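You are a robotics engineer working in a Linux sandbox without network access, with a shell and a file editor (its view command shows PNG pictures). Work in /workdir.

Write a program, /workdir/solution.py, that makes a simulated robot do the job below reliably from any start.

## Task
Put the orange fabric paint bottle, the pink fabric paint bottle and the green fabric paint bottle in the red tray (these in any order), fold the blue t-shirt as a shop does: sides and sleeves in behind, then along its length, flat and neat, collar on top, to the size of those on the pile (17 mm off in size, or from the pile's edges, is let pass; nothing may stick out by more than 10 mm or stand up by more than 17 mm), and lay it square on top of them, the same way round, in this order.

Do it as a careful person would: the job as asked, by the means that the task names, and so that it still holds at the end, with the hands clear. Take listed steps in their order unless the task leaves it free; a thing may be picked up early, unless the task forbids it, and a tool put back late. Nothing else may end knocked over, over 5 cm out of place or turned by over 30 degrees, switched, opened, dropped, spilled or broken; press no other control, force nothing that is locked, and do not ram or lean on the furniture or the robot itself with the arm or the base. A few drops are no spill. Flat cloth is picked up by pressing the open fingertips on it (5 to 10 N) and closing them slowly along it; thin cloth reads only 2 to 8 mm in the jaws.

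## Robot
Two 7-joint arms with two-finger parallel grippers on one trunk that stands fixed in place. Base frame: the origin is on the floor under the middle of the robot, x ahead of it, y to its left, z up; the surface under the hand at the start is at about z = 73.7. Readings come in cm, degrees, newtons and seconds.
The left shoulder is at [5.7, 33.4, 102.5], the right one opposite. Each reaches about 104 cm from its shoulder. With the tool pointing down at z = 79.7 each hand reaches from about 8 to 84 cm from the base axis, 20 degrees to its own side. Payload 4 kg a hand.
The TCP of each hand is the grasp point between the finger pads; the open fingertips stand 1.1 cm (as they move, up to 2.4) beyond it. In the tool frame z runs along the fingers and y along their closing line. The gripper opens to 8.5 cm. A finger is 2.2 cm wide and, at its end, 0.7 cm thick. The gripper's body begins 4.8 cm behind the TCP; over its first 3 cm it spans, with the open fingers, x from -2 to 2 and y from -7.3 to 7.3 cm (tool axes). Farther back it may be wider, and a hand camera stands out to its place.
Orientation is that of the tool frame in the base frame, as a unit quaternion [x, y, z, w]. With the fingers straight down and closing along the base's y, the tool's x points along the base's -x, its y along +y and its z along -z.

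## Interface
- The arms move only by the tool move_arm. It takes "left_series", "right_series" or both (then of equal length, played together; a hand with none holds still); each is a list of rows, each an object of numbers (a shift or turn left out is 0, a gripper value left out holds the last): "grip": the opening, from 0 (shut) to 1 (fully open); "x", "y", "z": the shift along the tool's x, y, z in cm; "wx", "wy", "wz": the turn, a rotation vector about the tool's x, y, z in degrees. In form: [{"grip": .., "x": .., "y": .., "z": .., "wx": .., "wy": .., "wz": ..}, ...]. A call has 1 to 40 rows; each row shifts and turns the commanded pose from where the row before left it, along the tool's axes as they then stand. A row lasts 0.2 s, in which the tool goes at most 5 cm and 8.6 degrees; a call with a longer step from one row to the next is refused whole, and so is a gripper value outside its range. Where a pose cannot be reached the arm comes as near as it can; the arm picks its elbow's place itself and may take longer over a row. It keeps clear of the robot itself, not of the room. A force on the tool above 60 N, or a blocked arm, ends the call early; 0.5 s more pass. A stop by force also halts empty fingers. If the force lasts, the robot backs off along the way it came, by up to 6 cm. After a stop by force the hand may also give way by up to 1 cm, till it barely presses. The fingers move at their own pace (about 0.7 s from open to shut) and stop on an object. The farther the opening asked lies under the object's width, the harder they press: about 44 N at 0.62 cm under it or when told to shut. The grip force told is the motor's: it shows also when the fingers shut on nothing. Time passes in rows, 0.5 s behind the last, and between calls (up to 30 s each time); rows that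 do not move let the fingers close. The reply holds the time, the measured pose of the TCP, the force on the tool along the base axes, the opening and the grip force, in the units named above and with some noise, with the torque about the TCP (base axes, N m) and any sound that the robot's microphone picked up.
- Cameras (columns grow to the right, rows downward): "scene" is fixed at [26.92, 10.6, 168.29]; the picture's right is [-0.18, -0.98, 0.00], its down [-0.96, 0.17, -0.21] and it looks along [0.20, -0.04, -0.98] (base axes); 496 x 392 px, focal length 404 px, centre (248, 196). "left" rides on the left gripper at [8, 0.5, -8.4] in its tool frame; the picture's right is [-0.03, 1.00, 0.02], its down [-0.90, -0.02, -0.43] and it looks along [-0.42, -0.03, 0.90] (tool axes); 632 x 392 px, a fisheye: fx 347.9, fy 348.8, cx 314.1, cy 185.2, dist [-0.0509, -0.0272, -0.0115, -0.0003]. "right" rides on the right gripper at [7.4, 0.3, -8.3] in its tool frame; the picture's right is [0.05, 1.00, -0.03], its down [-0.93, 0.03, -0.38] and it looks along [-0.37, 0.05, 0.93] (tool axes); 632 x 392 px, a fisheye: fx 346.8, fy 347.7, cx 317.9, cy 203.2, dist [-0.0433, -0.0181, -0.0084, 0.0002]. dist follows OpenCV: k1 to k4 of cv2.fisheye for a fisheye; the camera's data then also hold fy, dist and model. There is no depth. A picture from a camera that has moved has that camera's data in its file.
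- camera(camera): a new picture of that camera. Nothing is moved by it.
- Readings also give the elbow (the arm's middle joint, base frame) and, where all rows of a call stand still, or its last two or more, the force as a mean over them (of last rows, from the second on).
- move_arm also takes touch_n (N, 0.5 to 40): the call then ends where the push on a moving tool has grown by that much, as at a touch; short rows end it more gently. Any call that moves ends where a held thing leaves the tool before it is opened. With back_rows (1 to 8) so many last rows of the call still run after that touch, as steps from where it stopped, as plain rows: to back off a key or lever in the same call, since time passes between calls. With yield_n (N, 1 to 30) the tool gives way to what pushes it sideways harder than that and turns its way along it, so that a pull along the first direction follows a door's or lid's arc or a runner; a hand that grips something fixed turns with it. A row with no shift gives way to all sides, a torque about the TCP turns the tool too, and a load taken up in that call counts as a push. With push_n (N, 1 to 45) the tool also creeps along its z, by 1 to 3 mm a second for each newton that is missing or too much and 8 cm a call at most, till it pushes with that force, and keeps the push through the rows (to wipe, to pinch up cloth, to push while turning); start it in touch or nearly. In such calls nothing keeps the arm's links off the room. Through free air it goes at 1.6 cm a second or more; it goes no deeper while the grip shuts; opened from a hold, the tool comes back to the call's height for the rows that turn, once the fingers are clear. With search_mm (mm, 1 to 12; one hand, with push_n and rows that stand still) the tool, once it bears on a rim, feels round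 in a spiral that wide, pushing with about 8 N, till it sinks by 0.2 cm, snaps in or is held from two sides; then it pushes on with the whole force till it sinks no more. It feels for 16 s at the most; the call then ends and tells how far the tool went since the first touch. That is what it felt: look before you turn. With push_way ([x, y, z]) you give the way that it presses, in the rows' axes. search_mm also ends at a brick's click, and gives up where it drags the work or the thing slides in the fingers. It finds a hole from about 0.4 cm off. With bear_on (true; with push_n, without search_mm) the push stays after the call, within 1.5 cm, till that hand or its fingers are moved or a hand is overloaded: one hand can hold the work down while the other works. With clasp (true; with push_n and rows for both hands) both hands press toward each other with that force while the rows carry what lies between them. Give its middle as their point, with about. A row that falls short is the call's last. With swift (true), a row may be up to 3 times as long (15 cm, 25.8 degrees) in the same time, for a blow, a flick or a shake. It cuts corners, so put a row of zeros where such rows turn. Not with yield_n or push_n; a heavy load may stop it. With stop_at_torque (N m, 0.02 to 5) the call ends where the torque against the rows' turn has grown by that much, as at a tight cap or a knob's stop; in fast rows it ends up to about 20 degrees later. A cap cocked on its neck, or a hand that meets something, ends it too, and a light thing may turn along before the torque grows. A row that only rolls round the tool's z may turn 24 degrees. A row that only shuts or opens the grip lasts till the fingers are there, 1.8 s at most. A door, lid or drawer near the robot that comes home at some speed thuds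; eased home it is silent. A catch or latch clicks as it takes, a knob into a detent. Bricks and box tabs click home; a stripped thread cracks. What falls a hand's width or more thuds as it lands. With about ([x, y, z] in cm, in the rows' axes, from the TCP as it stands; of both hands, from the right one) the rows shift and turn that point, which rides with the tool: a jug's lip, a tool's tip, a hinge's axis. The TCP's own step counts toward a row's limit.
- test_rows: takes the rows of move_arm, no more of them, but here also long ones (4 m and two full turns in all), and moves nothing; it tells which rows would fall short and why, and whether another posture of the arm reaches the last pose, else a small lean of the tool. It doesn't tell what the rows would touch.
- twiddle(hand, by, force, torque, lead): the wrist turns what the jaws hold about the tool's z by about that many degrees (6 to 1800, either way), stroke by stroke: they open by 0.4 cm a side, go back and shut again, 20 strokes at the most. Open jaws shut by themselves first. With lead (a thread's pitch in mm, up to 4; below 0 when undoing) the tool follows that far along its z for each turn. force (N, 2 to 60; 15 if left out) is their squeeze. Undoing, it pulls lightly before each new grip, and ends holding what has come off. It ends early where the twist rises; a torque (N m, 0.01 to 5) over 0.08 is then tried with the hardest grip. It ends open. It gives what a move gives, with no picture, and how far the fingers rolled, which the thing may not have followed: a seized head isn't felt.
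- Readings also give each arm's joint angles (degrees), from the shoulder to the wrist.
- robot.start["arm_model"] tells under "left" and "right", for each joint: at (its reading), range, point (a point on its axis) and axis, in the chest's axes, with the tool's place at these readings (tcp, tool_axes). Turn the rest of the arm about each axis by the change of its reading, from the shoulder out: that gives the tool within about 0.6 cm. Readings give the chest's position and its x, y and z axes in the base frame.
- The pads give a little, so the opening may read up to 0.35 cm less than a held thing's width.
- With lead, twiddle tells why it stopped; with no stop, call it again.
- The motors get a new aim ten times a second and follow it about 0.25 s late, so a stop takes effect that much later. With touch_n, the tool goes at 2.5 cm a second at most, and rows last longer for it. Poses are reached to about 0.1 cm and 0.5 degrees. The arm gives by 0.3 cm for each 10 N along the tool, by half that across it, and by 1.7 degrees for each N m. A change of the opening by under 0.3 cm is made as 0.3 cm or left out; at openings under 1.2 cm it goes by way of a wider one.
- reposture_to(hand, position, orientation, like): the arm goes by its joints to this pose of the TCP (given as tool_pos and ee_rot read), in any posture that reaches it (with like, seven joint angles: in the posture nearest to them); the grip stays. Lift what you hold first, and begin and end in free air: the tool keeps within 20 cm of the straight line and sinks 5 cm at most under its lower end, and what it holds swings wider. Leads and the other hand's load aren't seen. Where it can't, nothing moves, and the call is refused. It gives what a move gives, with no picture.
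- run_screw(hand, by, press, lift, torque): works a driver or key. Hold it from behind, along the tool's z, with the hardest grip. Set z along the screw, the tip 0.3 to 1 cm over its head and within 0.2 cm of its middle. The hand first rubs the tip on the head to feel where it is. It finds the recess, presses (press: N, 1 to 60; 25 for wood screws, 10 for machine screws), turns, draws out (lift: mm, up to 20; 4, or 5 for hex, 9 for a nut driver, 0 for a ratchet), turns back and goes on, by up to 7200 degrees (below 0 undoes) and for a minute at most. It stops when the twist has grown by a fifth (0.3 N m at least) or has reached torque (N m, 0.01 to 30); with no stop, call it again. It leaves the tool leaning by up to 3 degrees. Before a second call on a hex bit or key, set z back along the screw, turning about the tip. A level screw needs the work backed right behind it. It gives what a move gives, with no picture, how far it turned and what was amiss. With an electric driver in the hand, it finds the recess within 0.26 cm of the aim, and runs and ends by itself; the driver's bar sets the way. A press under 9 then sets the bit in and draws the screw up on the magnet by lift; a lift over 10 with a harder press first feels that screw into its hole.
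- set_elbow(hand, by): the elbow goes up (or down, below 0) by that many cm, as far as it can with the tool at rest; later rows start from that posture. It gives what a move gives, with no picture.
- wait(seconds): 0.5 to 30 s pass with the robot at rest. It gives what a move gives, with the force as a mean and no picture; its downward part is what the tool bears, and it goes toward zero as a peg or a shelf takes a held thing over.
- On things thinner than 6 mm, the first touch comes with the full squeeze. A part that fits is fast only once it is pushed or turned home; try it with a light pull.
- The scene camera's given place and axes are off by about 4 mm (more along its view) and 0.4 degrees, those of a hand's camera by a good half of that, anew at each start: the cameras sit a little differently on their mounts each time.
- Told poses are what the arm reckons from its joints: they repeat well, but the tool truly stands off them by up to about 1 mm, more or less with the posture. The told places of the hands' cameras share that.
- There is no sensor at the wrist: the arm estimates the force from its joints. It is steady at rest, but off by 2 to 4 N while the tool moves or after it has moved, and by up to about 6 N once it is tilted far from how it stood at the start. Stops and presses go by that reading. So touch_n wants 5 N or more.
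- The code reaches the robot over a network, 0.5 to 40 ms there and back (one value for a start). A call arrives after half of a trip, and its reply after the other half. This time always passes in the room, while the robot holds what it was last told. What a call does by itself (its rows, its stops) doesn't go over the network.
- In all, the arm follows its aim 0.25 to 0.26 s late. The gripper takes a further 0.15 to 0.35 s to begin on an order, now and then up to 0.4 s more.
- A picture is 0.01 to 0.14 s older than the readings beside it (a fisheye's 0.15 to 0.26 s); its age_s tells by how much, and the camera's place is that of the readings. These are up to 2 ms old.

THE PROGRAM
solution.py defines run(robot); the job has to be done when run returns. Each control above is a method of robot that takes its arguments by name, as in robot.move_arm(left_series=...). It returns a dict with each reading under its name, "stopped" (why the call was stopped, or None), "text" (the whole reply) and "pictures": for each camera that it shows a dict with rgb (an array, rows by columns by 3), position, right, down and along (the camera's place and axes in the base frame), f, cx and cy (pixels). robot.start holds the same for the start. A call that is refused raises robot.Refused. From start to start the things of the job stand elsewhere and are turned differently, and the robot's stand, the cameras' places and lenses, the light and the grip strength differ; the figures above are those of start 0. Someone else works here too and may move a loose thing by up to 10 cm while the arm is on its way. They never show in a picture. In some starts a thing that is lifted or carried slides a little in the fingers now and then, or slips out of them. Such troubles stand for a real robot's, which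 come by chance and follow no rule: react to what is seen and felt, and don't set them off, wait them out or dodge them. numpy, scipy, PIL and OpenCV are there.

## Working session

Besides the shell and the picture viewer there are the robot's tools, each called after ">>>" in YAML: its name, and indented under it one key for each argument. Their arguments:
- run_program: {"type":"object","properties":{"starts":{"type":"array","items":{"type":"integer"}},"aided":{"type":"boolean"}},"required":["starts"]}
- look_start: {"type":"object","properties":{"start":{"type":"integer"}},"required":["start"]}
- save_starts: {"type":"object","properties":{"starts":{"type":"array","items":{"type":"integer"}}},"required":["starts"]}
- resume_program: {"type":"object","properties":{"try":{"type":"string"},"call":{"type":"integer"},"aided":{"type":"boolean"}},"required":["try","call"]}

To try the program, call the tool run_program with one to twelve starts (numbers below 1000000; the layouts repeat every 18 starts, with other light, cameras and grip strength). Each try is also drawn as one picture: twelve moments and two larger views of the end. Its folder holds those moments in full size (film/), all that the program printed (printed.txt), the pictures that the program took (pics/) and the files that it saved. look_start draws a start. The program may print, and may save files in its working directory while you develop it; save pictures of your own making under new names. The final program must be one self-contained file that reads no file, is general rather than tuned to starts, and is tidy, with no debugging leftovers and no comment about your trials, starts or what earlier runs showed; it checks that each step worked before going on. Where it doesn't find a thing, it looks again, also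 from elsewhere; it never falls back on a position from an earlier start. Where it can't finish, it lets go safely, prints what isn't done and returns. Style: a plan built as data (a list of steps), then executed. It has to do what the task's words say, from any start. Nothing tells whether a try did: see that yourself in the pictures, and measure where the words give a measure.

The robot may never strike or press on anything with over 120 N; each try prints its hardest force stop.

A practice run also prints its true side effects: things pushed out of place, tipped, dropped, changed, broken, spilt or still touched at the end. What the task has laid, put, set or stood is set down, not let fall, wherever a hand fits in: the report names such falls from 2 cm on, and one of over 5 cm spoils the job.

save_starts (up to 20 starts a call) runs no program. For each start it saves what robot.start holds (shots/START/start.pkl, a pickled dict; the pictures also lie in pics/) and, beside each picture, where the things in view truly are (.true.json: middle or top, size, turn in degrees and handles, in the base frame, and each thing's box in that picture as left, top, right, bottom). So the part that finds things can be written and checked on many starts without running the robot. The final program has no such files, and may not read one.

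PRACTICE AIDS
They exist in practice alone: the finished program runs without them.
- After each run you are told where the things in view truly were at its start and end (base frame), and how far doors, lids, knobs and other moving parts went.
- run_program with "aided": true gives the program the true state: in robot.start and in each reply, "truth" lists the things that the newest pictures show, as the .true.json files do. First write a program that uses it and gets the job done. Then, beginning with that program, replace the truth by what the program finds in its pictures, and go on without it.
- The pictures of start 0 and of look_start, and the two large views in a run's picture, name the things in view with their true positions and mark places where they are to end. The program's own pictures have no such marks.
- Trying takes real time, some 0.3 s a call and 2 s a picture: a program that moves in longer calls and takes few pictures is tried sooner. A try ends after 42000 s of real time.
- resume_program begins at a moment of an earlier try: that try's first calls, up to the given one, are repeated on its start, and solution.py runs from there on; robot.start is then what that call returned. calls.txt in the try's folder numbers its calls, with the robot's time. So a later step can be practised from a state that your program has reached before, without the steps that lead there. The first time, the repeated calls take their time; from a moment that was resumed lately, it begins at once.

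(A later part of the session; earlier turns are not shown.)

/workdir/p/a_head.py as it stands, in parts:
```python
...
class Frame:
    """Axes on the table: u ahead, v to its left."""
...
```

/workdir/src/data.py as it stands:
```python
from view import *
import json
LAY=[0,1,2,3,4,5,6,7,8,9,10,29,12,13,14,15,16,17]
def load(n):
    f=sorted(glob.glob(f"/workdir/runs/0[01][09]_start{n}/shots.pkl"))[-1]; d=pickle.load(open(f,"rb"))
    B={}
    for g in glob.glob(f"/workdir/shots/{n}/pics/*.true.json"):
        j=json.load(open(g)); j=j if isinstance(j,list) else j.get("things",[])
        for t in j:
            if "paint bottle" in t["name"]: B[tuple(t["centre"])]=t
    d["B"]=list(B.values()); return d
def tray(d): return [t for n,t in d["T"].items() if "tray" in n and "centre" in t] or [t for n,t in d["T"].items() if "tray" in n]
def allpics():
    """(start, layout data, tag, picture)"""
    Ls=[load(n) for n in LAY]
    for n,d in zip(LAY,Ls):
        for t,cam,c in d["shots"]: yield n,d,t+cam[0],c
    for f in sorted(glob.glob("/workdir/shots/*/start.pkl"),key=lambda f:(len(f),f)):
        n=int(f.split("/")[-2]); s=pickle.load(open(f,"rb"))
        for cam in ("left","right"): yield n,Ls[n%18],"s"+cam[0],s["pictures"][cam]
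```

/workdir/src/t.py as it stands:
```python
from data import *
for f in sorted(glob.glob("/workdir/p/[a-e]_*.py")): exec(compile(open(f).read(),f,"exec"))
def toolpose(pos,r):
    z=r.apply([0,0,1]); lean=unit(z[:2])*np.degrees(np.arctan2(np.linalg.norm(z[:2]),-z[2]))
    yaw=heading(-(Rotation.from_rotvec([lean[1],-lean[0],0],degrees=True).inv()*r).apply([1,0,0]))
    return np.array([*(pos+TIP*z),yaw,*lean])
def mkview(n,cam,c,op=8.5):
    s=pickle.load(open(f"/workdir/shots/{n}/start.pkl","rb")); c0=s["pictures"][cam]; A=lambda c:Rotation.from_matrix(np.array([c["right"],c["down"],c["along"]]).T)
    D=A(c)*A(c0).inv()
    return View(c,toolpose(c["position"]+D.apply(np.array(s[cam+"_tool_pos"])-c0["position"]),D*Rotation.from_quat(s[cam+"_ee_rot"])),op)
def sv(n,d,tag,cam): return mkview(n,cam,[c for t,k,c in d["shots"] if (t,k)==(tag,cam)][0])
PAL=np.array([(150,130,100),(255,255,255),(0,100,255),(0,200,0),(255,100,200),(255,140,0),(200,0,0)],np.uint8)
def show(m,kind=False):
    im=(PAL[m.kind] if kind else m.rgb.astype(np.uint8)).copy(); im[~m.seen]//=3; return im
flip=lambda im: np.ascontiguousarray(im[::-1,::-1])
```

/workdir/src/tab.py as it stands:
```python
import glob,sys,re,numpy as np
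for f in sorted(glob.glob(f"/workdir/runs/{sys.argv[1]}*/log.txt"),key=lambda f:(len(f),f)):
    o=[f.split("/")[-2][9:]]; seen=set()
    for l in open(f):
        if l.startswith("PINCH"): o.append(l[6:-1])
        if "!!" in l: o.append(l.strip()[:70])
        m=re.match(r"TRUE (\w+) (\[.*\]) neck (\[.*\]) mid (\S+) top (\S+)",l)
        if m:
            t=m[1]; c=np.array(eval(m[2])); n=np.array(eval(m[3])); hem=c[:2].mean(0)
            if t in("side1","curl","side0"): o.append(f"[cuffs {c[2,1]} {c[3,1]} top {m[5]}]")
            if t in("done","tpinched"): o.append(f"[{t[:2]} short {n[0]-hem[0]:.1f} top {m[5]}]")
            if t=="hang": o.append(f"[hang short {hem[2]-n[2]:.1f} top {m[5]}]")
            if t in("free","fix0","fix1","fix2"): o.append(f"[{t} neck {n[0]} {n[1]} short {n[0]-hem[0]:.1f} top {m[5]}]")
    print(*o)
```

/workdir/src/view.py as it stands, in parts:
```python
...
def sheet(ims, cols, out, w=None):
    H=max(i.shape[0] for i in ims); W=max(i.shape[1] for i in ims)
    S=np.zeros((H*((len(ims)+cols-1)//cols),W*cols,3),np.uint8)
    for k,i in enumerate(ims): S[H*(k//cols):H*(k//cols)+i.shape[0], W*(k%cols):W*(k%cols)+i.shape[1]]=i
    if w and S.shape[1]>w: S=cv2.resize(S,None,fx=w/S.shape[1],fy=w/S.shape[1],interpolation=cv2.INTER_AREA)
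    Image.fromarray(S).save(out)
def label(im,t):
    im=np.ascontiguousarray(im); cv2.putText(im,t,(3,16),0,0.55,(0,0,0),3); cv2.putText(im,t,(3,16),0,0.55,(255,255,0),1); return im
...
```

View /workdir/v/a.png

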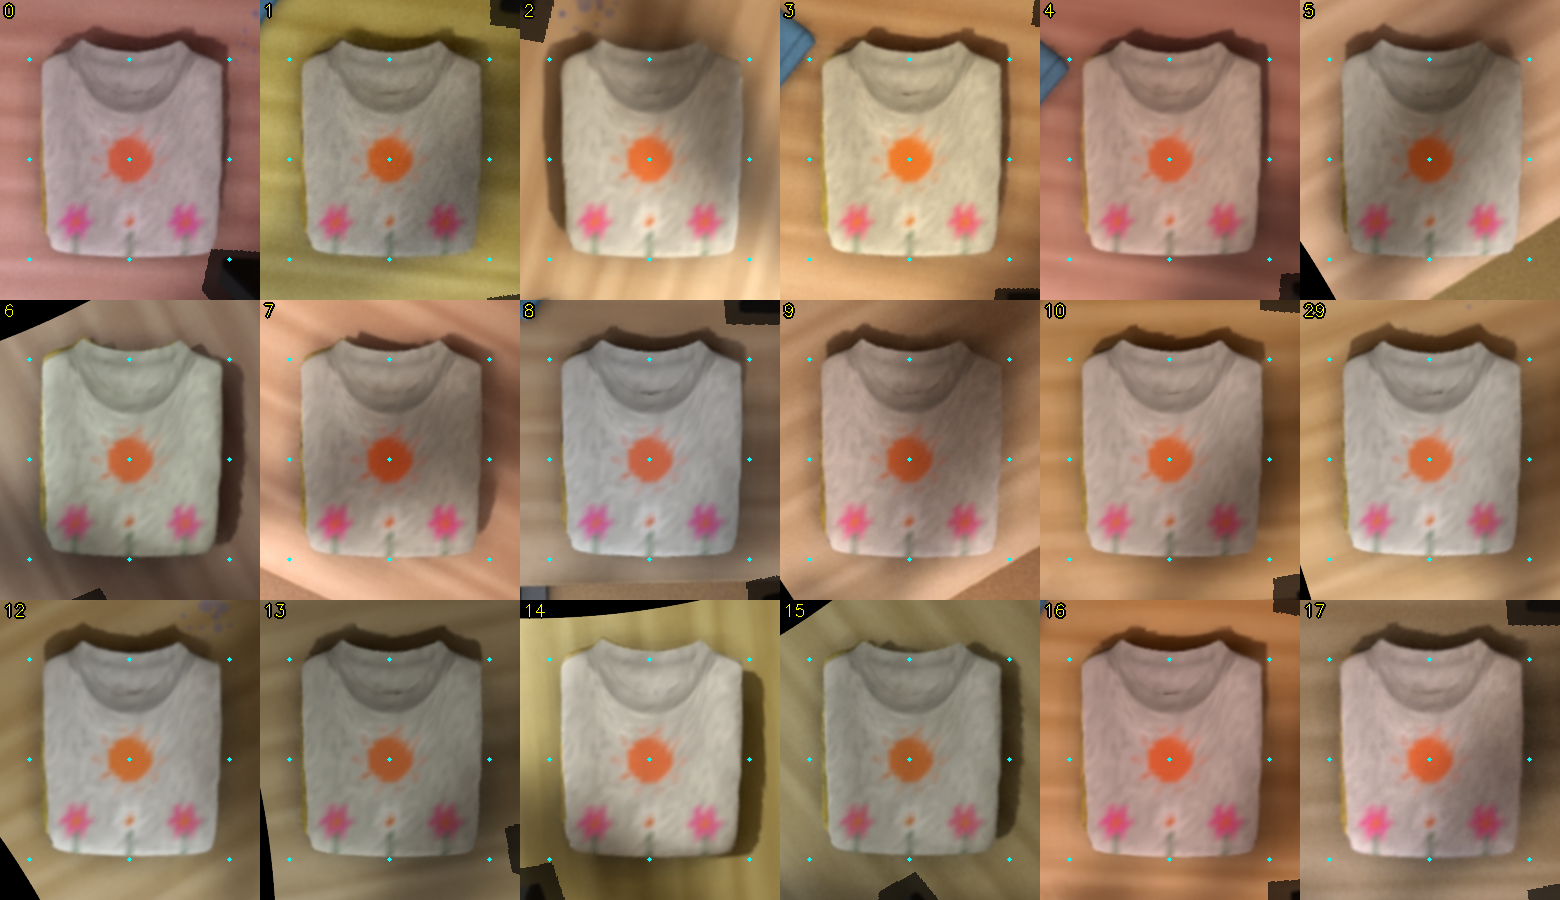

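```bash
cd /workdir/src; python3 - <<'E'
from t import *
ims=[]
for n in (8,26,44,62,80,98):
    d=pickle.load(open(f"/workdir/runs/013_start{n}/shots.pkl","rb")); v=mkview(n,"right",[c for t,k,c in d["shots"] if (t,k)==("laid","right")][0],1)
    f=Frame((42,-52),-5); m=Map(v,f,(-14,16),(-15,15),d["z"]+5.3); im=show(m)
    for u in(-10.9,0,9.3): 
        for w in (-9,0,9): cv2.circle(im,((w+15)*10,int((u+14)*10)),2,(0,255,255),-1)
    ims+=[label(np.hstack([flip(im),cv2.resize(v.rgb.astype(np.uint8),(484,300))]),str(n))]
sheet(ims,2,"/workdir/v/a.png",1800)
E
python3 tab.py 013 | sed 's/.*\(\[do\)/\1/' | cut -c1-260
```

```text
[do short 1.8 top 4.5] roll 0.85 [tp short 1.9 top 4.7] [hang short 3.3 top 29.7] span 17.8 lay 13 [free neck 29.4 -1.6 short 4.8 top 8.0] [fix0 neck 29.2 0.2 short 4.7 top 7.3] [fix1 neck 28.5 -0.2 short 4.3 top 7.0] [fix2 neck 28.1 0.1 short 4.2 top 6.9]
[do short -1.4 top 3.3] roll 1.17 [tp short -1.4 top 5.1] [hang short -0.3 top 30.1] span 14.3 lay 19 [free neck 22.2 1.1 short -0.1 top 7.0] [fix0 neck 22.1 0.1 short -0.0 top 6.8] [fix1 neck 22.1 0.1 short -0.0 top 6.8] [fix2 neck 22.0 0.1 short -0.1 top 6.8
[do short 0.3 top 3.6] roll 1.07 [tp short 0.8 top 4.5] [hang short 1.0 top 29.5] span 15.2 lay 17 [free neck 30.0 -0.1 short 2.1 top 7.7] [fix0 neck 21.4 2.4 short -5.5 top 9.9] [fix1 neck 21.2 2.4 short -5.6 top 9.7] [fix2 neck 20.5 2.3 short -5.9 top 9.3]
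[do short -1.2 top 3.3] roll 1.2 [tp short -1.1 top 4.4] [hang short -0.5 top 30.0] span 14.2 lay 19 [free neck 22.5 0.1 short -0.2 top 7.2] [fix0 neck 22.5 -0.2 short -0.2 top 7.2] [fix1 neck 22.0 -0.2 short -0.4 top 7.0] [fix2 neck 21.7 -0.3 short -0.7 top 7
[do short -0.1 top 3.7] roll 1.16 [tp short 0.0 top 4.6] [hang short 0.4 top 29.5] span 15.0 lay 17 [free neck 22.8 -0.4 short 1.6 top 6.9] [fix0 neck 22.5 -0.1 short 1.5 top 6.7] [fix1 neck 22.5 -0.1 short 1.5 top 6.7] [fix2 neck 22.5 -0.1 short 1.5 top 6.7]
[do short 1.1 top 3.2] roll 0.9 [tp short 1.2 top 4.9] [hang short 3.2 top 30.1] span 16.7 lay 15 [free neck 29.1 0.4 short 4.2 top 8.6] [fix0 neck 25.4 0.8 short 2.2 top 8.1] [fix1 neck 25.3 0.9 short 2.2 top 8.0] [fix2 neck 24.5 0.8 short 1.9 top 7.9]
[do short 0.2 top 4.5] roll 1.18 [tp short 0.5 top 4.5] [hang short 0.7 top 29.5] span 15.2 lay 17 [free neck 22.9 0.1 short 1.3 top 6.9] [fix0 neck 22.9 0.3 short 1.3 top 6.9] [fix1 neck 22.6 0.4 short 1.2 top 6.7] [fix2 neck 22.5 0.5 short 1.1 top 6.7]
[do short -1.8 top 3.4] roll 1.09 [tp short -1.8 top 4.4] [hang short -1.0 top 29.8] span 14.2 lay 19 [free neck 30.3 -0.1 short 0.2 top 7.5] [fix0 neck 27.4 -2.7 short -2.5 top 7.9] [fix1 neck 27.3 -2.6 short -2.6 top 7.9] [fix2 neck 26.8 -2.3 short -2.8 top 
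[do short 1.2 top 4.5] roll 1.12 [tp short 1.4 top 4.8] [hang short 1.8 top 30.0] span 15.7 lay 16 [free neck 29.2 0.1 short 2.8 top 8.7] [fix0 neck 24.5 -2.7 short -1.4 top 8.4] [fix1 neck 24.5 -2.6 short -1.4 top 8.3] [fix2 neck 23.5 -2.3 short -1.9 top 8.1]
[do short -1.0 top 3.2] roll 1.04 [tp short -0.8 top 4.9] [hang short 0.0 top 30.2] span 14.4 lay 18 [free neck 29.9 0.6 short 1.0 top 7.7] [fix0 neck 29.1 0.5 short 0.4 top 7.4] [fix1 neck 25.0 -3.1 short -3.4 top 7.5] [fix2 neck 24.6 -3.1 short -3.5 top 7.5]
[do short 0.1 top 3.6] roll 1.23 [tp short 0.2 top 4.3] [hang short 0.5 top 29.3] span 15.3 lay 17 [free neck 30.1 0.5 short 1.7 top 8.1] [fix0 neck 29.7 0.2 short 1.3 top 7.0] [fix1 neck 29.5 0.4 short 1.2 top 7.0] [fix2 neck 28.7 0.3 short 0.8 top 7.0]
[do short 0.1 top 3.4] roll 0.88 [tp short 0.1 top 4.2] [hang short 0.4 top 29.7] span 14.7 lay 18 [free neck 29.4 -0.5 short 1.6 top 8.4] [fix0 neck 24.0 1.4 short -3.4 top 9.7] [fix1 neck 23.5 1.3 short -3.7 top 9.5] [fix2 neck 22.9 0.8 short -4.0 top 9.3]
```

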